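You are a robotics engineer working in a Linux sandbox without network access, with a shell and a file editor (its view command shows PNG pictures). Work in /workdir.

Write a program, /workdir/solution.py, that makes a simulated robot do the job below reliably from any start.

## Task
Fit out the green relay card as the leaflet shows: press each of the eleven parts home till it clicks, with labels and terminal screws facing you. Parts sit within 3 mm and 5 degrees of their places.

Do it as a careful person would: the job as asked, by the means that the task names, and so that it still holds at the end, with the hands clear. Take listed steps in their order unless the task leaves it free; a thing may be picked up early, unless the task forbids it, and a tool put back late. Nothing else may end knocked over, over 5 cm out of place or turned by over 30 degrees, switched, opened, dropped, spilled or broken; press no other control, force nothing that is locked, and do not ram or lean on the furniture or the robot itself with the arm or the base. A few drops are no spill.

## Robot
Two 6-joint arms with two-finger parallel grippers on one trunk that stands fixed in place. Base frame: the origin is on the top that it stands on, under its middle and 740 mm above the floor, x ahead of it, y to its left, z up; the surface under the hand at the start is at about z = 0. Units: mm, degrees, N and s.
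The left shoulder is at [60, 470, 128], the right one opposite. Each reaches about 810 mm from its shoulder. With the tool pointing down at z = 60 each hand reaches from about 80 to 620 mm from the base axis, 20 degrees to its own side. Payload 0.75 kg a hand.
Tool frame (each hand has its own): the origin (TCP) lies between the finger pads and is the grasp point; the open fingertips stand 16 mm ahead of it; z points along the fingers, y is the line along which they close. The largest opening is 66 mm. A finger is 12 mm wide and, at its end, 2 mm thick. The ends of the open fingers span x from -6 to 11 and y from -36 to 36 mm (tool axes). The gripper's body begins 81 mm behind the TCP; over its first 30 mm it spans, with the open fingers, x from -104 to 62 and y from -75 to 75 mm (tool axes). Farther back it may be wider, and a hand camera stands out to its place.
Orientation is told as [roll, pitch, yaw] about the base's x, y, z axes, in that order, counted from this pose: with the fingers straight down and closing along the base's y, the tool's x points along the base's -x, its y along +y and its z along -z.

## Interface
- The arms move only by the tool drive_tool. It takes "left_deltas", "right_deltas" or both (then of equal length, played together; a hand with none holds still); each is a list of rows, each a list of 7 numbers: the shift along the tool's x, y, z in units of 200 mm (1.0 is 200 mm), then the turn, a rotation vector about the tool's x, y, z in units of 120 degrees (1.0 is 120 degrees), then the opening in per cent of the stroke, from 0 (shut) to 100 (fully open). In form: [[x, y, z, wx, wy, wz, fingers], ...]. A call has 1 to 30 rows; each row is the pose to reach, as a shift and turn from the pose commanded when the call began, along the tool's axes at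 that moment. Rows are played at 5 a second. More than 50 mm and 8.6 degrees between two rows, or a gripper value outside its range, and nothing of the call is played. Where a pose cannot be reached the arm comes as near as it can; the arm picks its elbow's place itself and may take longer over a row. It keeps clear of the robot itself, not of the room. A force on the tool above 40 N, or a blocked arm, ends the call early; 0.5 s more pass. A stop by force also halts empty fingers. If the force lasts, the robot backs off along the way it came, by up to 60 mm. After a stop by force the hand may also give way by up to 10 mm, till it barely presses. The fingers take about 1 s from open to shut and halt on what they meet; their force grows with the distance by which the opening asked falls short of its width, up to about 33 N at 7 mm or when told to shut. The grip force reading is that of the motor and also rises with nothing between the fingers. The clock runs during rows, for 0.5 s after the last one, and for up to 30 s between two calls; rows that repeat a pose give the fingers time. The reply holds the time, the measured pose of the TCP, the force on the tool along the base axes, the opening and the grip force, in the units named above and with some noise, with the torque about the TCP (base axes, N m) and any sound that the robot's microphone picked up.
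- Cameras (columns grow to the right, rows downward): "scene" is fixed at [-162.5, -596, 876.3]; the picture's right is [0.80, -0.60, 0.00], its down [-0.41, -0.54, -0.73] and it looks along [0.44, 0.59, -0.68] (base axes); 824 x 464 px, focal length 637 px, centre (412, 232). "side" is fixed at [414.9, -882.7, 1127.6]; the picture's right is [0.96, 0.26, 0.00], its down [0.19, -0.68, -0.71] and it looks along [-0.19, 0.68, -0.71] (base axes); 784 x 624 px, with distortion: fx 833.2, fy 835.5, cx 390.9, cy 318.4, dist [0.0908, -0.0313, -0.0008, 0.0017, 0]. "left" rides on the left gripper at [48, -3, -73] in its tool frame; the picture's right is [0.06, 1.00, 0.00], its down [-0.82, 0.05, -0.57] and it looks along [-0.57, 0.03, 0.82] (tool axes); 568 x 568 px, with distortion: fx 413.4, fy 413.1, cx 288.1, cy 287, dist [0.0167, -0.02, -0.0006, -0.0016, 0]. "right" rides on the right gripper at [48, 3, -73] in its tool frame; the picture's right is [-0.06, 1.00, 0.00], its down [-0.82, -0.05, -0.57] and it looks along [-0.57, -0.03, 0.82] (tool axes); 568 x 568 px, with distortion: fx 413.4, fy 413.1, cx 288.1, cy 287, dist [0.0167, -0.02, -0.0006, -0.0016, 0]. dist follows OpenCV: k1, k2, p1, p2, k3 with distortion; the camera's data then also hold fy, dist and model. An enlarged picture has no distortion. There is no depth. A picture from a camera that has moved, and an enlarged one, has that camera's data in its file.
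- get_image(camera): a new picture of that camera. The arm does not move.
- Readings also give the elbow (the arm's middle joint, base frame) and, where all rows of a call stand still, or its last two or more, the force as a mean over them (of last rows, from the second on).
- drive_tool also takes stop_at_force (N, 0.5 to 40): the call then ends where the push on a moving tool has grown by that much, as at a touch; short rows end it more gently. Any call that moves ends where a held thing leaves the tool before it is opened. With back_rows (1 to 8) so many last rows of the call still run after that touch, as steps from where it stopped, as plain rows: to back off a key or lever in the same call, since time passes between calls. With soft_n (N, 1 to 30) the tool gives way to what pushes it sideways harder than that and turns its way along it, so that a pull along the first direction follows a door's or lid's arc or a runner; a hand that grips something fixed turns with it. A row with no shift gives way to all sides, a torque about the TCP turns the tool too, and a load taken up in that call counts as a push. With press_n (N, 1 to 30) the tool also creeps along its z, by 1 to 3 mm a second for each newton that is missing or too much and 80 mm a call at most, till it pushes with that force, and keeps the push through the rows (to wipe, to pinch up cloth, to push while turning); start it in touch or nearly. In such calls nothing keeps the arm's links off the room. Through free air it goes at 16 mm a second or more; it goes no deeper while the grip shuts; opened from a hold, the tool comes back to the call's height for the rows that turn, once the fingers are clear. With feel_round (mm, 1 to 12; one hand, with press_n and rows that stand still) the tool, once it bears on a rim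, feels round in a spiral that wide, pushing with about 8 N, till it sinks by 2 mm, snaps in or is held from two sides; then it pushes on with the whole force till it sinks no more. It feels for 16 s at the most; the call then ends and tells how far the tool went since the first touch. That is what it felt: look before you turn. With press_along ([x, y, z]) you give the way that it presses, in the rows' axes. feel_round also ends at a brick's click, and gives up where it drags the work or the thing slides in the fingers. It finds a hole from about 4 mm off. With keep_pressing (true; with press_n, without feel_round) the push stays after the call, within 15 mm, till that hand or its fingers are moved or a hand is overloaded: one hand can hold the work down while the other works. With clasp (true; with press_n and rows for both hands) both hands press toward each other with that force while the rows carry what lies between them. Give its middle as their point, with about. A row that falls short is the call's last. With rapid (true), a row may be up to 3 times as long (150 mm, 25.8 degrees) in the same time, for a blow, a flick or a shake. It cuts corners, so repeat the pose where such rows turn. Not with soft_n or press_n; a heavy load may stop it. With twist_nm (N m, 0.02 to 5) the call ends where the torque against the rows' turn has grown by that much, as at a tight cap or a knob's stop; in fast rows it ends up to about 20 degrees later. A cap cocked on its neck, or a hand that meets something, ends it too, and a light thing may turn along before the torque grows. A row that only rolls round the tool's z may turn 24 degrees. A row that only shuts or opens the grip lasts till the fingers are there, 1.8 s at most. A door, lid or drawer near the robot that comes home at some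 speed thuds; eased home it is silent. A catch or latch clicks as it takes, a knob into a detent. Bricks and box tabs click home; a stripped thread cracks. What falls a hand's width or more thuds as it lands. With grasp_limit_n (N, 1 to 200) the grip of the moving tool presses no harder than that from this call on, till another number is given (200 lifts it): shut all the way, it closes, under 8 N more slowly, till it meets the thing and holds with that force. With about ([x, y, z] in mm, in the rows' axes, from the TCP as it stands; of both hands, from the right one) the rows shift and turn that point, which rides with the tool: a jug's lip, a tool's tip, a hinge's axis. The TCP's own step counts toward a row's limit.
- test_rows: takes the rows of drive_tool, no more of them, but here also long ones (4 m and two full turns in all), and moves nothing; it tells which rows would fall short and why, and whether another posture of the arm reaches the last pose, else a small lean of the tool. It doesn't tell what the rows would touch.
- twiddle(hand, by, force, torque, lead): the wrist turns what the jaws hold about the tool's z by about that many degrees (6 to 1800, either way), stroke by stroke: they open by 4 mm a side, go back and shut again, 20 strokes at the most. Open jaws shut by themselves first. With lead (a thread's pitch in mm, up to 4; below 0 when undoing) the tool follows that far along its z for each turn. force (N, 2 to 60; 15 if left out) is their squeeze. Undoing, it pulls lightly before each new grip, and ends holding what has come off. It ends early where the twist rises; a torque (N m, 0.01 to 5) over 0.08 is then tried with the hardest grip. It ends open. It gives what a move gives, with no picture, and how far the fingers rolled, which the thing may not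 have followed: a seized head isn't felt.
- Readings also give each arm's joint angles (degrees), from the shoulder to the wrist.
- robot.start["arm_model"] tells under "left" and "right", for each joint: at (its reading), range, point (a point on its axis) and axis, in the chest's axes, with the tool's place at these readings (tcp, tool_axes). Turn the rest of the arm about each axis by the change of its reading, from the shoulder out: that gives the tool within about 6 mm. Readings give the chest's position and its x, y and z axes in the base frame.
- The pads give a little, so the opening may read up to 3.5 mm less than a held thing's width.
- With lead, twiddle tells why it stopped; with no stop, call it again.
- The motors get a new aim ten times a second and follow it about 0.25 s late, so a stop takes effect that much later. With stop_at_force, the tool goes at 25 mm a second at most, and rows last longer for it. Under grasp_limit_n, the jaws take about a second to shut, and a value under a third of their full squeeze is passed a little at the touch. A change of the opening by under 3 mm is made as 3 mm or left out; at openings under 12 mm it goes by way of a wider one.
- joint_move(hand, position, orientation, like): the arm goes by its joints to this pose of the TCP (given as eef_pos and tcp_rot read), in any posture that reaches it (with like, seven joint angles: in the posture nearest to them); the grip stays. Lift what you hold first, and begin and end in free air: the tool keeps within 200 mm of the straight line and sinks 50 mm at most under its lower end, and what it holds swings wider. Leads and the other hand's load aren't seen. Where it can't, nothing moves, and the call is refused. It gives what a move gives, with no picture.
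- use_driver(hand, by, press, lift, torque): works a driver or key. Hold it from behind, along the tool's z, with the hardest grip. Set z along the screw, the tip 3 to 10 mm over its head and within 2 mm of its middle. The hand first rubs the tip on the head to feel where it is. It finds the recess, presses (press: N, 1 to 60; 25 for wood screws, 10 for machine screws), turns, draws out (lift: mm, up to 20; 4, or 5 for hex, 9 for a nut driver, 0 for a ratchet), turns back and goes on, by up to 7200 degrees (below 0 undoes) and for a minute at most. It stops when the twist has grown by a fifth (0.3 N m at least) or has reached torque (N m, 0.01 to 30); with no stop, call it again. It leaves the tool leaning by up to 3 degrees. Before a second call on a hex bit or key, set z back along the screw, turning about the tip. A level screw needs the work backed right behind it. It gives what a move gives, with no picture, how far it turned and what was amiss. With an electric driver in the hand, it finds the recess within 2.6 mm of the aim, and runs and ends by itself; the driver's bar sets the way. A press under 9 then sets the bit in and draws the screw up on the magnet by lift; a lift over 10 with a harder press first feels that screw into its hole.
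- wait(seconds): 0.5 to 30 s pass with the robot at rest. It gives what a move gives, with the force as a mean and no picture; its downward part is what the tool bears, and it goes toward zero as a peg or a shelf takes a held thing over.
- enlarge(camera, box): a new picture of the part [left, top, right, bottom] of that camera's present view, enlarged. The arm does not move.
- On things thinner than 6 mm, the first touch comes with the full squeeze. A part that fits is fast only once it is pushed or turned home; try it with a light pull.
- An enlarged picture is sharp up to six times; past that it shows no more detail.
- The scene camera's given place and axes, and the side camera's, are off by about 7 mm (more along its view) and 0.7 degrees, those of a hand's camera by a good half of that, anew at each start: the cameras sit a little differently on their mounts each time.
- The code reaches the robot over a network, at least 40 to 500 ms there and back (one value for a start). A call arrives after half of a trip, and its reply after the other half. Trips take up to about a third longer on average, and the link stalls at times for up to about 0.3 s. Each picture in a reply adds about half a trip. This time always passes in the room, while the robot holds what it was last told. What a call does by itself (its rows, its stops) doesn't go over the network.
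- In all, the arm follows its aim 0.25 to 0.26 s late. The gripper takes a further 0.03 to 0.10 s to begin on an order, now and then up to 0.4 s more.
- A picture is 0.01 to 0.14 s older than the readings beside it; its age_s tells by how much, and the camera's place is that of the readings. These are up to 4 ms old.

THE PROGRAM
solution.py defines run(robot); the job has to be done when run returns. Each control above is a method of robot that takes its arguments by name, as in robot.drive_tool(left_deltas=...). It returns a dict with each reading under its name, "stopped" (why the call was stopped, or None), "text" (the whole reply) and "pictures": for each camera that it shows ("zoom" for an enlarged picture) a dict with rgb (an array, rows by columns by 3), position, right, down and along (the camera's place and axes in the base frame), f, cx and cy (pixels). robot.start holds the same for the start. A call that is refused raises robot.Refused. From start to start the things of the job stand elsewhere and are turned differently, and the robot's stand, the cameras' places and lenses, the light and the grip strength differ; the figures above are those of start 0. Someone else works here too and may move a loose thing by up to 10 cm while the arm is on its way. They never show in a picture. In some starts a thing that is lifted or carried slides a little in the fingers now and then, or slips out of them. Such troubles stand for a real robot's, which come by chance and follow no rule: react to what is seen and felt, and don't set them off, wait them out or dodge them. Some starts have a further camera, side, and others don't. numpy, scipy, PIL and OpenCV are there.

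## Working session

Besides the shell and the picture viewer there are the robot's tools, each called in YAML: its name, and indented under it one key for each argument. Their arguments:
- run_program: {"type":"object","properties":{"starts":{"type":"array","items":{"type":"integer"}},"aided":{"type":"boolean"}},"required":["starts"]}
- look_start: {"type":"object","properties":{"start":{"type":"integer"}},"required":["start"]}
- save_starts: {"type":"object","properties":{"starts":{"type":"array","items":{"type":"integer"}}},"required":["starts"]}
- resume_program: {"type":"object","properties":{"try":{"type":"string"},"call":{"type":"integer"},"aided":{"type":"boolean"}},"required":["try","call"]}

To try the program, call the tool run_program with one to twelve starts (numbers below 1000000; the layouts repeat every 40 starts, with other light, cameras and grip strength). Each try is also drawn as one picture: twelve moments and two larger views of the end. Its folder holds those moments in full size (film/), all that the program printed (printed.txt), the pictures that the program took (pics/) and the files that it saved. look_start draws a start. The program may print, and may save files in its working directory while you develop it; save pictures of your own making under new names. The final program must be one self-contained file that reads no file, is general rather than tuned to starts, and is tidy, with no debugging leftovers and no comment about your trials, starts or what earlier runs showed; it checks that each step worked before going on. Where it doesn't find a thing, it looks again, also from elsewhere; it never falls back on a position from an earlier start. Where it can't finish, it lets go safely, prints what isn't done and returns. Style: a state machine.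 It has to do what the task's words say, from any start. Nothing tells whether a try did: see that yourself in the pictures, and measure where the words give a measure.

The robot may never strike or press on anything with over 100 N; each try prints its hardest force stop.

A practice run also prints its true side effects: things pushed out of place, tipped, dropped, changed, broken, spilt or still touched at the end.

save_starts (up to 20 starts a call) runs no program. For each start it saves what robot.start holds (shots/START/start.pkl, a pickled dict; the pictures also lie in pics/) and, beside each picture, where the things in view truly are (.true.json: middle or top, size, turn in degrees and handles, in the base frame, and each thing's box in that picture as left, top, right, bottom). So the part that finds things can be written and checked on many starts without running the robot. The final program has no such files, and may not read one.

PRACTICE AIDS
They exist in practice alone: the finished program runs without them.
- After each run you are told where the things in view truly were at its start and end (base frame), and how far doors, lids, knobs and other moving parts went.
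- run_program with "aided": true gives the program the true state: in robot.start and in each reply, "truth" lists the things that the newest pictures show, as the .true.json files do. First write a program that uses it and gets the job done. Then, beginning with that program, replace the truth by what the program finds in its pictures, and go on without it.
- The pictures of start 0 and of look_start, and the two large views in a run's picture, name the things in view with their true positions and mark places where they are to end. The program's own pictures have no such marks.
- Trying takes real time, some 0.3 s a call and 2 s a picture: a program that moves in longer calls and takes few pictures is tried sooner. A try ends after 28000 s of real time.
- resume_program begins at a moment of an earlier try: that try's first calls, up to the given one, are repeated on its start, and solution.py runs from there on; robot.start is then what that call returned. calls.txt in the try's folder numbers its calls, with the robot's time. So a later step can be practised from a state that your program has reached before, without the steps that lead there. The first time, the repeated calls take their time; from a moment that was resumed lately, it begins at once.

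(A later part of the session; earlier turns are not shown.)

```bash
cd /workdir/src; cat s85_room.py s60_motion.py; cat ../dev/live.py ../dev/replay.py
```

```text
from s80_handle import *


# ---------------------------------------------------------------- making room

SLIDE, MOST_SLIDES = 18.0, 2


def slid_aside(bench, part, thing):
    """Where a thing can be slid to, to give a part the most room, and how much that is worth."""
    frames = [np.eye(4)] + [shift(SLIDE * rot(EZ * yaw * DEG)[0]) for yaw in range(0, 360, 15)]
    frames = np.array(frames) @ thing.frame
    skin = balls(grid_points(thing.shape.low, thing.shape.high, 5), 0)
    room = clearance(frames, skin, bench.fixed_blocks(thing), -99)
    gaps = clearance(frames, skin, blocks_of(part.shape, part.frame), -99, 60)
    worth = (gaps - gaps[0]) * np.exp(-gaps[0] / 15) * (room > min(room[0], 0) - 0.5)
    return frames[worth.argmax()], worth.max()


def grasps_from_above(thing):
    """Yields holds on the sides of a thing, each with the tool's pose in the thing's frame."""
    half = thing.shape.high - thing.shape.middle
    upright, *level = np.argsort(-np.abs(thing.frame[2, :3]))
    for (axis, other), sign, share in itertools.product((level, level[::-1]), (1, -1), np.linspace(-0.6, 0.6, 13)):
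        across = unit(sign * thing.frame[:3, axis] * (1, 1, 0))
        tips = thing.middle + share * half[other] * thing.frame[:3, other] + max(half[upright] - 9, -2) * EZ
        tool = pose(np.c_[np.cross(EZ, across), across, -EZ], tips) @ shift(-TIP)
        if 2 * half[axis] < FULL_GAP - 9:
            yield Hold(axis, thing.shape.middle, half, 2 * abs(share)), inv(thing.frame) @ tool


def plan_slide(bench, part):
    """The loose thing that hems a part in and the move that slides it aside, or None."""
    options = []
    for thing in bench.loose(part):
        target, worth = slid_aside(bench, part, thing)
        if worth < 4 or bench.slid.count(thing) >= MOST_SLIDES:
            continue
        for (hold, grasp), arm in itertools.product(grasps_from_above(thing), bench.arms):
            tools = np.array([thing.frame, target]) @ grasp
            room = clearance(tools, hand_balls(hold.width + 9), bench.fixed_blocks(thing) + arm.barred, -9).min()
            cost = hold.cost + strain(arm, tools, 0).sum() + crowding(room, 0, 2) - worth / 2
            if np.isfinite(cost):
                options.append((thing, Move(cost, arm, hold, grasp, hold.width + 9, target, False)))
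    return min(options, key=lambda option: option[1].cost, default=None)


def slide(bench, thing, move):
    """Takes hold of a thing and slides it over the table."""
    arm, way = move.arm, move.target[:3, 3] - thing.frame[:3, 3]
    bench.slid.append(thing)
    arm.opening = move.opening
    bench.go(arm, shift(0, 0, 40) @ thing.frame @ move.grasp)
    refresh(bench, bench.look(arm), thing)
    goal = grounded(thing.shape, thing.frame) @ move.grasp
    arm.line_up(shift(0, 0, 13) @ goal, 1.2)
    arm.move(goal)
    DEV('slide down', arm.miss(), force=arm.force)
    if -arm.miss()[2] > 4:
        raise Trouble('the fingers did not get down beside its neighbour')
    arm.grip(0)
    held = inv(arm.tool) @ thing.frame
    if holding(arm, move.hold):
        arm.move(shift(way) @ arm.tool, stride=2)
        thing.frame = arm.tool @ held
    DEV('slid', arm.miss(), arm.gap, force=arm.force)
    let_go(arm, move.opening)
from s45_room import *
from s55_calib import *


# ---------------------------------------------------------------- finding a way

JOINT_MARGIN = np.array([8, 5, 24, 70, 8, 10]) * DEG
LEAST_WRIST_BEND = 14 * DEG
WAY_ROOM = 17.0
POLE = np.array([(0, 0, 90), (-140, 0, 600)])  # the ends of the robot's trunk
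POLE_ROOM = 84.0  # between its axis and that of a forearm


class NoWay(Trouble):
    """No clear way leads to a pose."""


def pole_distance(arm, joints):
    elbow, wrist = (np.cross(end - POLE[0], unit(POLE[1] - POLE[0])) for end in arm.linkage.forearm_ends(joints))
    share = np.clip(dot(elbow, elbow - wrist) / dot(elbow - wrist, elbow - wrist), 0, 1)
    return norm(elbow + share[..., None] * (wrist - elbow))


def slack(arm, joints):
    """How far joint angles stay inside the range that is used; below zero where they do not."""
    low, high = arm.linkage.limits.T + (JOINT_MARGIN, -JOINT_MARGIN)
    low[4], high[2] = LEAST_WRIST_BEND, 168 * DEG
    to_pole = (pole_distance(arm, joints) - POLE_ROOM) * DEG / 2
    return np.nan_to_num(np.minimum(np.minimum(joints - low, high - joints).min(-1), to_pole), nan=-1)


def lifted(arm, tool, points, level):
    """Poses that raise the lowest point to level: straight up while the arm reaches, then by the shoulder."""
    rise = level - (apply(tool, points[:, :3])[:, 2] - points[:, 3]).min()
    poses = [tool]
    while rise > 0.1:
        step = min(rise, 10 + 10 * len(poses), 35)
        higher = shift(0, 0, step) @ poses[-1]
        if slack(arm, arm.linkage.solve(higher)) < -2 * DEG:
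            reach = norm((poses[-1][:3, 3] - arm.linkage.shoulder)[:2])
            higher = arm.linkage.tool(arm.linkage.solve(poses[-1]) - np.eye(6)[1] * step / max(reach, 200))
        poses.append(higher)
        rise -= step
    return poses


def sweep(arm, start, goal):
    """Poses from start to goal with all joints turning evenly, gentle at both ends."""
    first, last = arm.linkage.solve(start), arm.linkage.solve(goal)
    probes = [arm.linkage.tool(first + (last - first) * share) for share in np.linspace(0, 1, 7)]
    steps = np.array([apart(a, b) for a, b in zip(probes, probes[1:])]) / (44, 6.5 * DEG)
    length = np.r_[0, np.cumsum(steps.max(1) + 1e-6)]
    strides = np.r_[0.4, np.ones(int(length[-1] + 0.1)), 0.5, 0.1]
    shares = np.interp(np.cumsum(strides) / strides.sum() * length[-1], length, np.linspace(0, 1, 7))
    return [arm.linkage.tool(first + (last - first) * share) for share in shares]


def home_pose(arm):
    return pose(tool_axes(0), arm.linkage.shoulder * (1, 1, 0) + (230, 0, 230))


def route(arm, goal, points, blocks):
    """A clear way for the hand (its points) to goal: up, across and down."""
    start = arm.tool
    first, last = arm.linkage.solve(start), arm.linkage.solve(goal)
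    home = arm.linkage.solve(home_pose(arm))
    drawn_in = [arm.linkage.tool(np.r_[joints[0], home[1:5], joints[5]])
                for joints in (first, (first + last) / 2, last)]
    ways = []
    for by_way_of in ([], drawn_in[1:2], drawn_in[::2]):
        for level in (WAY_ROOM + 5, 50, 70, 90, 130, 190):
            up, down = lifted(arm, start, points, level), lifted(arm, goal, points, level)[::-1]
            stops = [up[-1], *by_way_of, down[0]]
            across = [step for a, b in zip(stops, stops[1:]) for step in sweep(arm, a, b)]
            dense = [step for a, b in zip([up[-1]] + across, across) for step in line(a, b, 16)]
            room = clearance(dense, points, blocks).min()
            ways.append((room, up[1:] + across + down[1:]))
            if room >= WAY_ROOM:
                return ways[-1][1]
    room, way = max(ways, key=lambda entry: entry[0])
    if room < min(4, clearance(start, points, blocks)[0] - 1):
        DEV('NO WAY', start, goal, [float(w[0]) for w in ways], first / DEG / 57.3 * 57.3, last / DEG)
        raise NoWay('there is no clear way')
    return way


def outlooks(arm, targets, distance, slants, rolls=8):
    """Tool poses in reach whose camera sees a target between the fingers, slanted that far from above."""
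    sight = unit(np.array([-0.5, 0, 0.87]))
    level = rot(EY * np.arcsin(-sight[0]))
    leans = [rot(np.array([np.cos(a), np.sin(a), 0]) * slant * DEG)
             for slant in slants for a in np.arange(8 if slant else 1) * np.pi / 4]
    axes = np.array([lean @ tool_axes(yaw) @ level for lean in leans for yaw in np.arange(rolls) * 2 * np.pi / rolls])
    targets = np.reshape(targets, (-1, 1, 3))
    tools = np.tile(np.eye(4), (len(targets), len(axes), 1, 1))
    tools[..., :3, :3], tools[..., :3, 3] = axes, targets - axes @ (arm.mount[:3, 3] + distance * sight)
    tools = tools.reshape(-1, 4, 4)
    return tools[slack(arm, arm.linkage.solve(tools)) > 0]
import sys; sys.path[:0]=['/workdir/dev']
import ex
from ex import *
from s90_main import *
import traceback
def save(job):
    r=job.setbacks; job.setbacks=None; checkpoint(job); job.setbacks=r
def go(robot,resume=None,until=None,tweak=None,most=12,each=5):
    if resume is None:
        r=Counted(robot,0); job=Job(r)
    elif isinstance(resume[0],int):
        b=rebuilt(resume[0]); job=Job.__new__(Job); attach(robot,b,resume[1]); b.refuted=[]
        job.__dict__.update(bench=b,state=State.CHOOSE,waiting=list(b.parts),part=None,seat=None,last_seen=None,arm=None,move=None,load=None,failures=[],picks=0,presses=0,mishaps=0)
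    else:
        job=restore(*resume); attach(robot,job.bench,resume[1])
    job.setbacks=(Trouble,robot.Refused)
    if tweak: tweak(job)
    try:
        while job.state is not State.DONE and not (until and until(job)):
            save(job); job.step()
            if job.state is State.RECOVER:
                most-=1
                if job.mishaps>=each and job.part: job.mishaps=max(job.mishaps,MOST_MISHAPS)
                if most<0: DEV('ABORT'); break
        save(job)
    except Exception:
        DEV(traceback.format_exc()); print(traceback.format_exc())
def true(arm,name):
    o=arm.robot.get_image(camera=arm.side); t=o['truth']
    if isinstance(t,dict): t=t.get('things') or [x for v in t.values() for x in (v['things'] if isinstance(v,dict) else v)]
    return ' '.join(f"T{x['centre']} yaw {x['yaw']} tilt {x['tilt']}" for x in t if name in x['name'])
def load(robot,run,n):
    job=restore(run,n); attach(robot,job.bench,n); job.setbacks=(Trouble,robot.Refused); return job
import glob,json,re
def recall(run,call,gap=None,side=None):
    """job at the last checkpoint before a call, and the shot of that call"""
    d=f'/workdir/runs/{run}'; calls=[int(l.split()[0]) for l in open(d+'/calls.txt') if 'enlarge' in l]
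    files=sorted(glob.glob(d+'/pics/*_zoom.png'),key=lambda f:int(f.split('/')[-1].split('_')[0])); f=dict(zip(calls[::-1],files[::-1]))[call]
    job=restore(run,max(n for n in (int(re.findall(r'ck(\d+)',c)[0]) for c in glob.glob(d+'/ck*.pkl')) if n<call))
    info={}
    try: info=json.loads([l for l in open(d+'/looks.txt') if l.startswith(f'{call} ')][0].split(' ',1)[1])
    except Exception: pass
    b=job.bench; a=getattr(b,side or info.get('side') or job.arm.side)
    data=json.load(open(f.replace('.png','.json'))); data['rgb']=cv2.imread(f)[:,:,::-1].copy()
    a.local_offsets=np.array(info.get('local',np.zeros(6))); a.gap=gap if gap is not None else info.get('gap',a.gap)
    a.read_joints=np.array(info['joints']) if 'joints' in info else a.linkage.solve(camera_pose(data)@inv(a.told_mount))
    return job,a.placed(Shot(None,[Picture(data,a.balance)],arm=a,joints=a.read_joints,gap=a.gap))
_look=Arm.look
def _logged(self,*a,**k):
    s=_look(self,*a,**k)
    with open('looks.txt','a') as f: print(devlog.CALLS[0],json.dumps(dict(side=self.side,gap=self.gap,local=self.local_offsets.tolist(),joints=self.read_joints.tolist())),file=f)
    return s
Arm.look=_logged
def remount(b):
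    c=b.calibration
    for a in b.arms:
        m=c.mounts[a][0]; C=carry(m[:3,3],TIP,np.eye(3)); c.mounts[a]=m,C.T@belief(.05,.4*DEG)@C
    for _ in range(4): c.improve()
_play=Arm.play
def _played(self,aims,rest=0):
    r=_play(self,aims,rest)
    if r is None:
        with open('plays.txt','a') as f: print(devlog.CALLS[0],json.dumps(dict(side=self.side,cmd=self.linkage.solve(self.command).tolist(),read=self.read_joints.tolist(),turning=self.turning.tolist(),force=self.force.tolist(),gap=self.gap,n=len(aims),rest=rest)),file=f)
    return r
Arm.play=_played
def survey_of(run):
    """bench after the survey and its shots"""
    d=f'/workdir/runs/{run}'; n=sorted(int(re.findall(r'ck(\d+)',c)[0]) for c in glob.glob(d+'/ck*.pkl'))[1]
    b=restore(run,n).bench; shots=[]
    calls=[int(l.split()[0]) for l in open(d+'/calls.txt') if 'enlarge' in l]
    files=dict(zip(calls,sorted(glob.glob(d+'/pics/*_zoom.png'),key=lambda f:int(f.split('/')[-1].split('_')[0]))))
    for l in open(d+'/looks.txt'):
        c=int(l.split()[0]); info=json.loads(l.split(' ',1)[1])
        if c>n: break
        a=getattr(b,info['side']); f=files[c]; data=json.load(open(f.replace('.png','.json'))); data['rgb']=cv2.imread(f)[:,:,::-1].copy()
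        a.local_offsets=np.zeros(6); a.read_joints=np.array(info['joints']) if 'joints' in info else a.linkage.solve(camera_pose(data)@inv(a.told_mount))
        a.other.read_joints=a.other.linkage.solve(home_pose(a.other))
        a.look=lambda *x: a.placed(Shot(None,[Picture(data,a.balance)],arm=a,joints=a.read_joints,gap=66))
        shots.append(b.look(a)); del a.look
    for p in b.parts: p.frame=None
    return b,shots
from live import *
def shots_of(run,b):
    d='/workdir/runs/'+run
    calls=[int(l.split()[0]) for l in open(d+'/calls.txt') if 'enlarge' in l]
    files=dict(zip(calls,sorted(glob.glob(d+'/pics/*_zoom.png'),key=lambda f:int(f.split('/')[-1].split('_')[0]))))
    def shot(c,side,gap=66):
        f=files[c]; data=json.load(open(f.replace('.png','.json'))); data['rgb']=cv2.imread(f)[:,:,::-1].copy()
        a=getattr(b,side)
        a.local_offsets=np.zeros(6); a.read_joints=a.linkage.solve(camera_pose(data)@inv(a.told_mount))
        a.other.read_joints=a.other.linkage.solve(home_pose(a.other))
        a.look=lambda *x: a.placed(Shot(None,[Picture(data,a.balance)],arm=a,joints=a.read_joints,gap=gap))
        s=b.look(a); del a.look; return s
    return shot
```

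```bash
cd /workdir/dev; python cover.py 055_494 252,169,40 250 600; grep enlarge ../runs/055_start494/calls.txt | tail -22 | tr '\n' ';'; tail -22 ../runs/055_start494/calls.txt | tr '\n' ';'
```

```text
67 124.0 s enlarge;71 130.1 s enlarge;75 137.8 s enlarge;79 174.1 s enlarge;83 181.9 s enlarge;92 196.3 s enlarge;101 213.6 s enlarge;105 220.5 s enlarge;109 231.6 s enlarge;118 248.0 s enlarge;126 260.8 s enlarge;131 273.4 s enlarge;142 293.3 s enlarge;153 316.1 s enlarge;159 329.2 s enlarge;163 337.7 s enlarge;173 358.0 s enlarge;193 400.9 s enlarge;212 442.6 s enlarge;228 477.8 s enlarge;231 482.4 s enlarge;248 519.5 s enlarge;239 501.6 s drive_tool;240 503.9 s drive_tool;241 506.2 s drive_tool;242 508.6 s drive_tool;243 510.9 s drive_tool;244 513.2 s drive_tool;245 515.3 s drive_tool;246 517.7 s drive_tool;247 519.1 s wait;248 519.5 s enlarge;249 522.4 s drive_tool;250 523.8 s drive_tool;251 525.4 s drive_tool;252 529.2 s drive_tool;253 533.0 s drive_tool;254 534.8 s drive_tool;255 537.4 s drive_tool;256 538.9 s drive_tool;257 540.2 s drive_tool;258 542.3 s drive_tool;259 547.1 s drive_tool;260 548.3 s joint_move;
```

View /workdir/v/a.png

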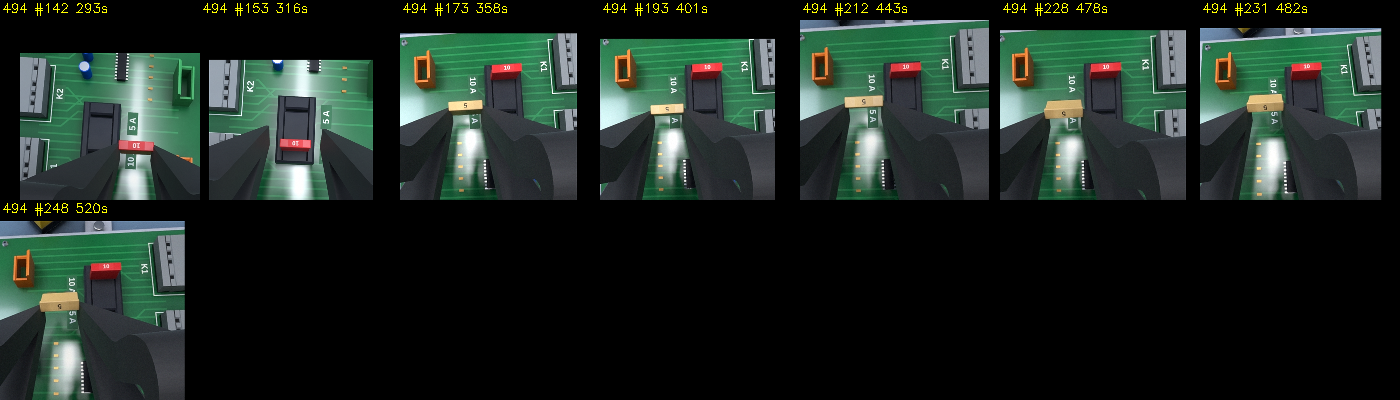

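```bash
cd /workdir/src; cat s75_plan.py; sed -n 1,177p s70_bench.py
```

```text
from s72_seek import *


# ---------------------------------------------------------------- choosing a grasp

MOST_TILT = 56 * DEG
FINGER_PLAY = (7, 4.5, 2.5)


@dataclass
class Move:
    """How an arm is to take a part, and where to."""
    cost: float
    arm: Arm
    hold: Hold
    grasp: np.ndarray   # the tool's pose in the part's frame
    opening: float
    target: np.ndarray
    seats: bool


def bearings(kind):
    """For each way in which the fingers may lie on a part: the hold, and the tool's pose in the part's frame."""
    holds, grasps = [], []
    for hold, sign, angle in itertools.product(kind.holds, (1, -1), np.arange(0, 360, 5) * DEG):
        across = sign * np.eye(3)[hold.axis]
        ahead = rot(across * angle) @ np.eye(3)[hold.axis - 1]
        holds.append(hold)
        grasps.append(pose(np.c_[np.cross(across, ahead), across, ahead], hold.middle) @ shift(-TIP))
    return holds, np.array(grasps)


def way_out(tool):
    """The direction nearest to straight up in which the open fingers slide off a part."""
    return unit(EZ - tool[2, 1] * tool[:3, 1])


def strain(arm, tools, tilt_weight):
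    """The cost of holding a hand in these poses; infinite where the arm cannot."""
    tilt = np.arccos(np.clip(-tools[..., 2, 2], -1, 1))
    costs = np.full(tilt.shape, np.inf)
    upright = tools[tilt < MOST_TILT]
    room = np.minimum(*(slack(arm, arm.linkage.solve(shift(0, 0, rise) @ upright)) for rise in (0, 35)))
    costs[tilt < MOST_TILT] = np.where(room > 0, np.exp(-np.abs(room) / (8 * DEG)), np.inf)
    return costs + tilt_weight * tilt ** 2 + 8 * tools[..., 2, 1] ** 2


def crowding(room, least, scale):
    return np.where(room > least, 3 * np.exp(-np.abs(room - least) / scale), np.inf)


def body_crowding(tools, costs, blocks):
    """The costs with that of the room for the gripper's body added."""
    costs, open_to = costs.copy(), np.isfinite(costs)
    costs[open_to] += crowding(clearance(tools[open_to], BODY_BALLS, blocks), 0, 4)
    return costs


def place_tips(kind, hold, grasp, stations, seats):
    """Shifts a grasp over the held faces to where it grips well and has room.

    The stations are the part's poses, each with the blocks round it.  Gives the cost, the grasp and the opening.
    """
    plane = np.delete(np.eye(3), hold.axis, 0)
    half = plane @ hold.half
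    reach = np.maximum(0.8 * half, 4)
    offsets = np.stack(np.meshgrid(*np.linspace(-reach, reach, 11).T), -1).reshape(-1, 2)
    edge = offsets[:, None] + np.outer(np.linspace(-5, 5, 15), plane @ grasp[:3, 0])
    touch = np.clip((half - np.abs(edge)).min(-1) / min(3.5, half.min()), 0, 1)
    contact = (edge * touch[..., None]).sum(1) / np.maximum(touch.sum(1), 1e-6)[:, None]
    costs = np.where(touch.mean(1) > 0.08, hold.cost - 0.8 * np.log(touch.mean(1) + 1e-6), np.inf)
    costs += 0.4 * dot(contact / half, contact / half)
    if seats:
        costs += 0.04 * norm((hold.middle + contact @ plane - kind.crown) * (1, 1, 0) @ plane.T) ** 2
    grasps = np.array([shift(offset @ plane) @ grasp for offset in offsets])
    for frame, _ in stations:
        costs[clearance(frame @ grasps, finger_balls(hold.width)[::2], []) < -0.5] = np.inf
    grasps, costs = grasps[np.isfinite(costs)], costs[np.isfinite(costs)]
    if not len(costs):
        return np.inf, grasp, FULL_GAP
    openings = np.minimum(hold.width + 2 * np.array(FINGER_PLAY), FULL_GAP)
    for frame, blocks in stations[::-1]:
        blocks = [block for block in blocks + blocks_of(kind.shape, frame)
                  if block.distance(frame[None, :3, 3])[0] < 90]
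        rooms = np.array([clearance(frame @ grasps, finger_balls(opening), blocks, -9, 6) for opening in openings])
        costs = costs + crowding(rooms, 0.3, 1.5).min(0)
    best = costs.argmin()
    return costs[best], grasps[best], openings[rooms[:, best].argmax()]


def spots(kind, frame, blocks, count, seed):
    """Poses in which a part, now in frame, could be laid down on free table, and what speaks against each."""
    shape, random = kind.shape, np.random.default_rng(seed)
    places = random.uniform((70, -280, 8), (450, 380, 8), (count, 3))
    room = np.min([block.distance(places) for block in blocks], 0) - shape.radius
    places, room = places[room > 12], room[room > 12]
    rests = np.array([min((twin[:3, :3] @ rest for twin in kind.twins), key=frame[2, :3].dot) for rest in kind.rests()])
    present = rests @ -frame[2, :3]
    chances = 1 + len(rests) * (present == present.max())
    chosen = random.choice(len(rests), len(places), p=chances / chances.sum())
    uprights = [shift(0, 0, max((shape.corners - shape.middle) @ down)) @ pose(standing(down)) @ shift(-shape.middle)
                for down in rests]
    frames = np.array([pose(rot(EZ * random.uniform(0, 2 * np.pi)), place * (1, 1, 0)) @ uprights[rest]
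                       for place, rest in zip(places, chosen)])
    return frames, 1.5 * np.exp(-room / 20) + 1.5 * (present < present.max())[chosen]


def resting_place(bench, arm, kind, load):
    """The handiest pose in which to lay down what a hand holds."""
    blocks = bench.fixed_blocks() + arm.barred
    frames, costs = spots(kind, arm.tool @ load.frame, blocks, 3000, 0)
    tools = frames @ inv(load.frame)
    costs = body_crowding(tools, costs + strain(arm, tools, 0.6), blocks)
    costs += norm(tools[:, :3, 3] - arm.tool[:3, 3]) / 200 + np.maximum(-clearance(tools, finger_balls(arm.gap), []), 0)
    return frames[costs.argmin()]


class Planner:
    """Finds the next move for a part: into its seat, or to a spot from where that can be done."""

    def __init__(self, bench, part, seat, failures):
        self.bench, self.part, self.kind = bench, part, part.kind
        self.holds, self.grasps = bearings(part.kind)
        nearest = min(bench.arms, key=lambda arm: norm(arm.foot - part.middle))
        self.blocks = bench.fixed_blocks(part)
        if norm(nearest.foot - part.middle) < 300:
            self.blocks += nearest.barred_at(pose(FINGERS_DOWN, part.middle))
        self.seats = [seat @ twin for twin in part.kind.twins]
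        self.seed = len(failures)
        self.hold_costs = np.array([hold.cost for hold in self.holds])
        self.take = self.costs_at(part.frame, 0.6)
        for arm, tool in failures:
            alike = [apart(tool, part.frame @ grasp) < np.array([25, 25 * DEG]) for grasp in self.grasps]
            self.take[bench.arms.index(arm)] += 2.0 * np.all(alike, 1)
        self.fit = np.array([self.costs_at(frame, 3.0) for frame in self.seats])

    def costs_at(self, frame, tilt_weight):
        """For each arm and bearing: the cost of holding the part in this pose."""
        tools = frame @ self.grasps
        return np.array([body_crowding(tools, strain(arm, tools, tilt_weight), self.blocks) for arm in self.bench.arms])

    def best_move(self, source, targets, costs, seats, tries):
        """The best move by costs for each target, arm and bearing, once the fingers' room is counted in."""
        best = None
        costs = costs + self.hold_costs
        queue = costs.min((0, 1))
        for _ in range(tries):
            index = queue.argmin()
            if queue[index] >= (best.cost if best else np.inf):
                break
            target, side = np.unravel_index(costs[..., index].argmin(), costs.shape[:2])
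            arm, hold = self.bench.arms[side], self.holds[index]
            stations = [(source, self.blocks), (targets[target], self.blocks)]
            extra, grasp, opening = place_tips(self.kind, hold, self.grasps[index], stations, seats)
            cost = costs[target, side, index] + extra - hold.cost
            allowed = clearance(source @ grasp, hand_balls(opening), arm.barred_at(source @ grasp), -99)[0] > -1
            if allowed and cost < (best.cost if best else np.inf):
                best = Move(cost, arm, hold, grasp, opening, targets[target], seats)
            alike = np.abs(self.grasps[:, :3, 1:3] - self.grasps[index, :3, 1:3]).max((1, 2)) < 0.2
            queue += min(extra - hold.cost, 2) / 2 * alike
            queue[index] = np.inf
        return best

    def into_seat(self, source, take, tries):
        return self.best_move(source, self.seats, take + self.fit, True, tries)

    def rough_costs(self, frames, costs):
        """For each pose of the part: the least cost of holding it there too, by the joints alone."""
        least = np.full(len(frames), np.inf)
        for arm, row in zip(self.bench.arms, costs + self.hold_costs):
            usable = np.flatnonzero(np.isfinite(row))
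            for first in range(0, len(usable), 20):
                some = usable[first:first + 20]
                tools = frames[:, None] @ self.grasps[some]
                low = (tools[..., 2, :3] @ BODY_CORNERS.T).min(-1) + tools[..., 2, 3] < 6
                least = np.minimum(least, np.where(low, np.inf, strain(arm, tools, 0.6) + row[some]).min(1))
        return least

    def by_way_of_table(self):
        """The first of two moves, with the cost of both."""
        take = self.take.copy()
        for index in np.flatnonzero(np.isfinite(take).any(0)):
            if index % 2:
                take[:, index] = np.inf
            else:
                take[:, index] += place_tips(self.kind, self.holds[index], self.grasps[index],
                                             [(self.part.frame, self.blocks)], False)[0] - self.hold_costs[index]
        frames, against = spots(self.kind, self.part.frame, self.blocks, 5000, self.seed)
        rough = against + self.rough_costs(frames, take) + np.minimum(self.rough_costs(frames, self.fit.min(0)), 30)
        take = np.where(np.isfinite(take), self.take, np.inf)
        moves = []
        for index in np.argsort(rough)[:min(np.isfinite(rough).sum(), 150)]:
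            there = self.costs_at(frames[index], 0.6)
            onward = min((there + self.fit + self.hold_costs).min(), 30)
            moves.append((against[index] + (take + there + self.hold_costs).min() + onward, onward, index, there))
        best = None
        for _, onward, index, there in sorted(moves, key=lambda entry: entry[0])[:4]:
            move = self.best_move(self.part.frame, [frames[index]], (take + there)[None], False, 6)
            if move:
                second = self.into_seat(frames[index], there, 3)
                move.cost += against[index] + (second.cost if second else 30)
                best = move if best is None or move.cost < best.cost else best
        return best

    def next_move(self):
        direct = self.into_seat(self.part.frame, self.take, 30)
        if direct and direct.cost < 5:
            return direct
        return min(filter(None, (direct, self.by_way_of_table())), key=lambda move: move.cost, default=None)
from s66_detect import *


# ---------------------------------------------------------------- the work place

CELLS = np.array([(x, y, 5.0) for x in range(0, 561, 28) for y in range(-370, 561, 28)])
CARD_VIEWS = 4


def as_shape(blocks):
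    """Boxes round these blocks, for telling what they hide."""
    return Shape([box(0, 0, *(2 * (b.half[:2] + b.rounding)), -b.half[2], b.half[2], 'black').moved(b.frame)
                  if not b.rounding else cylinder(0, 0, b.rounding, -b.half[2], b.half[2], 'black').moved(b.frame)
                  for b in blocks])


class Bench:
    """What is known of the work place, and how the hands get about in it."""

    def __init__(self, robot):
        self.arms = self.left, self.right = [Arm(robot, side) for side in ('left', 'right')]
        self.left.other, self.right.other = self.right, self.left
        self.calibration = Calibration(self.arms)
        self.things, self.refuted, self.slid = [], [], []
        self.parts = [Part(kind.shape, None, kind, seat) for kind in KINDS for seat in kind.seats]
        self.stand = [rod((0, 0, 0), (0, 0, 38), 52), rod((0, 0, 38), (0, 0, 110), 42), rod(*POLE, 28)]
        for arm in self.arms:
            plate = [Block(pose(rot(EZ * yaw * DEG), arm.foot), np.array([102, 42.3, 10])) for yaw in (0, 45, 90, 135)]
            self.stand += plate + [rod(arm.foot, arm.foot + 160 * EZ, 70)]
        self.out, self.seen_from = set(self.arms), np.zeros_like(CELLS)

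    @property
    def card(self):
        return self.calibration.card

    def arm_blocks(self, arm):
        tool, joints, _ = arm.linkage.chain(arm.joints)
        return [rod(joints[1], joints[2], 60), rod(joints[2], joints[3], 50),
                Block(tool @ shift(-25, 0, -110), np.array([90, 75, 127]))]

    def known(self, without=None):
        """The things whose places are known."""
        things = self.things + self.parts + ([] if self.card is None else [Thing(CARD, self.card)])
        return [thing for thing in things if thing is not without and thing.frame is not None]

    def loose(self, without):
        """The light things that lie about."""
        return [thing for thing in self.known(without)
                if isinstance(thing, Part) and not thing.home or thing.shape is HOLDER]

    def fixed_blocks(self, without=None):
        return self.stand + [block for thing in self.known(without) for block in blocks_of(thing.shape, thing.frame)]

    def blocks(self, arm):
        """Everything that an arm has to keep clear of."""
        return arm.barred + self.arm_blocks(arm.other) + self.fixed_blocks()

    def go(self, arm, goal, load=None):
        """Takes a hand, with the thing that it holds, to a pose in free air; the other one makes way."""
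        self.park(arm.other)
        self.out.add(arm)
        self.follow(arm, goal, load)

    def go_to_best(self, arm, tools, worth):
        """Takes a hand to the worthiest of these poses to which there is a way.  Gives its index."""
        for index in np.argsort(-worth)[:30]:
            with suppress(NoWay):
                self.go(arm, tools[index])
                return index
        raise Trouble('there is no place to look from')

    def follow(self, arm, goal, load=None):
        points = hand_balls(max(arm.gap, arm.opening))
        if load:
            points = np.vstack([points, balls(apply(load.frame, grid_points(load.shape.low, load.shape.high, 14)), 0)])
        arm.local_offsets = np.zeros(6)
        stopped = arm.drive(route(arm, goal, points, self.blocks(arm)))
        if stopped:
            raise Trouble('the hand was stopped on its way: ' + stopped)
        arm.jump(goal)

    def park(self, arm):
        if arm in self.out:
            self.follow(arm, home_pose(arm))
            self.out.remove(arm)

    def look(self, arm, points=None):
        shot = arm.look(points)
        shoulder, elbow = arm.linkage.chain(arm.joints)[1][1:3]
        robot = self.stand + self.arm_blocks(arm.other) + [rod(shoulder, elbow, 45)]
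        shot.blockers.append((as_shape(robot), np.eye(4), 0))
        return shot

    def register(self, shot, load=None):
        """Corrects where the hand is by as much of the card as a shot shows.  Gives whether any did."""
        hiding = [(part.shape, part.frame, 2) for part in self.parts if part.frame is not None]
        hiding += [(load.shape, shot.tool @ load.frame, 3)] if load else []
        view = View(shot.camera, shot.pictures, shot.blockers + hiding)
        fit = fit_shape([view], CARD, self.card, [6, 4, 2, 1, 0.7], 1.5, belief(3, 0.7 * DEG))
        DEV('register', q=fit.quality, support=fit.support, tool=difference(self.card @ inv(fit.frame) @ shot.tool, shot.tool))
        correction = self.card @ inv(fit.frame)
        surprise = np.dot(apart(correction @ shot.tool, shot.tool), (0.05, 0.15 / DEG))
        if fit.quality < 0.45 + min(surprise, 0.15) or fit.support < 60:
            return False
        shot.arm.anchor(shot, correction)
        return True

    def free_outlooks(self, arm, *arguments):
        tools = outlooks(arm, *arguments)
        return tools[clearance(tools, hand_balls(FULL_GAP)[::3], self.blocks(arm)) > 25]

    def effort(self, arm, tools):
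        """About how many seconds the arm needs to get to these poses."""
        return (np.abs(arm.linkage.solve(tools) - arm.joints) * (2.5, 2.5, 2, 2, 2, 1.8)).max(-1)

    def calibrate(self, arm):
        """Looks at the card in postures that differ as much as may be.  Gives the shots."""
        shots, postures, seen = [], [], 0
        for attempt in range(CARD_VIEWS + 6):
            ahead = (260, (60, -90, 210)[attempt % 3], 0)
            tools = self.free_outlooks(arm, ahead if self.card is None else self.card[:3, 3],
                                       330 if arm is self.right or not seen else 260, (0, 15, 30, 42), 12)
            cameras = tools @ arm.mount
            traits = np.c_[arm.linkage.solve(tools), cameras[:, :3, 3] / 150]
            novelty = np.min([norm(traits - posture) for posture in postures] + [np.full(len(tools), 2)], 0)
            best = self.go_to_best(arm, tools, novelty - 2 * cameras[:, 2, 2] - 0.15 * self.effort(arm, tools))
            postures.append(traits[best])
            shots.append(self.look(arm))
            if not self.calibration.has_mount(arm):
                self.calibration.find_mount(arm, shots[-1])
            fit = find_card(arm.placed(shots[-1]), self.card)
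            if fit:
                arm.balance = colour_balance(shots[-1], fit.frame)
                for shot in shots:
                    shot.pictures[0].balance = arm.balance
                self.calibration.add(shots[-1], fit)
                seen += 1
            if seen == CARD_VIEWS:
                return shots
        raise Trouble('the card was not found')

    def recalibrate(self, shot):
        """Improves the calibration by a shot, if a good deal of the card shows in it."""
        fit = fit_shape([shot], CARD, self.card, [16, 12, 8, 4, 2], 2, belief(10, DEG))
        fit = fit_shape([shot], CARD, fit.frame, [4, 2, 1, 1], 2, belief(10, 2 * DEG))
        DEV('recalibrate', shot.arm.side, fit.quality, fit.support, difference(fit.frame, self.card))
        if fit.quality > 0.55 and fit.support > 350:
            self.calibration.add(shot, fit)

    def sight(self, arm, cameras):
        """How well (0 to 1) each camera pose shows each cell of the table."""
        steps = (np.arange(24) - 11.5) / 18
        rays = unit(np.dstack([*np.meshgrid(steps, steps, indexing='ij'), np.ones((24, 24))])).reshape(-1, 3)
        free = np.isinf(finger_shape(FULL_GAP).cast(arm.mount[:3, 3], rays @ arm.mount[:3, :3].T, 4)[0]).reshape(24, 24)
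        free[[0, -1]] = free[:, [0, -1]] = False
        toward = CELLS - cameras[:, None, :3, 3]
        seen = toward @ cameras[:, :3, :3]
        at = np.clip(seen[..., :2] / np.maximum(seen[..., 2:], 1) * 18 + 12, 0, 23).astype(int)
        return (free[at[..., 0], at[..., 1]] * np.clip((480 - norm(seen)) / 90, 0, 1)
                * np.clip((-unit(toward)[..., 2] - 0.6) / 0.2, 0, 1))

    def scan(self, arm, need):
        """Yields shots till the table's cells are seen as well as they need to be, from elsewhere than last time."""
        self.park(arm.other)
        targets = np.unique(np.round(CELLS[need > 0.3] / 90) * 90, axis=0)
        tools = self.free_outlooks(arm, targets, 320, (0, 22))
        cameras, need = tools @ arm.mount, need.copy()
        sights = self.sight(arm, cameras)
        novelty = np.clip(norm(cameras[:, None, :3, 3] - self.seen_from) / 150, 0.3, 1)
        while len(tools) and (sights @ need).max() > 6:
            worth = (sights * novelty) @ need / (8 + self.effort(arm, tools))
            best = self.go_to_best(arm, tools, worth)
            shot = self.look(arm)
            self.seen_from[need * sights[best] > 0.3] = cameras[best, :3, 3]
            need *= 1 - sights[best] * np.where(shot.unhidden(CELLS), 1, 0.7)
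            sights[worth >= worth[best]] = 0
            yield shot
```

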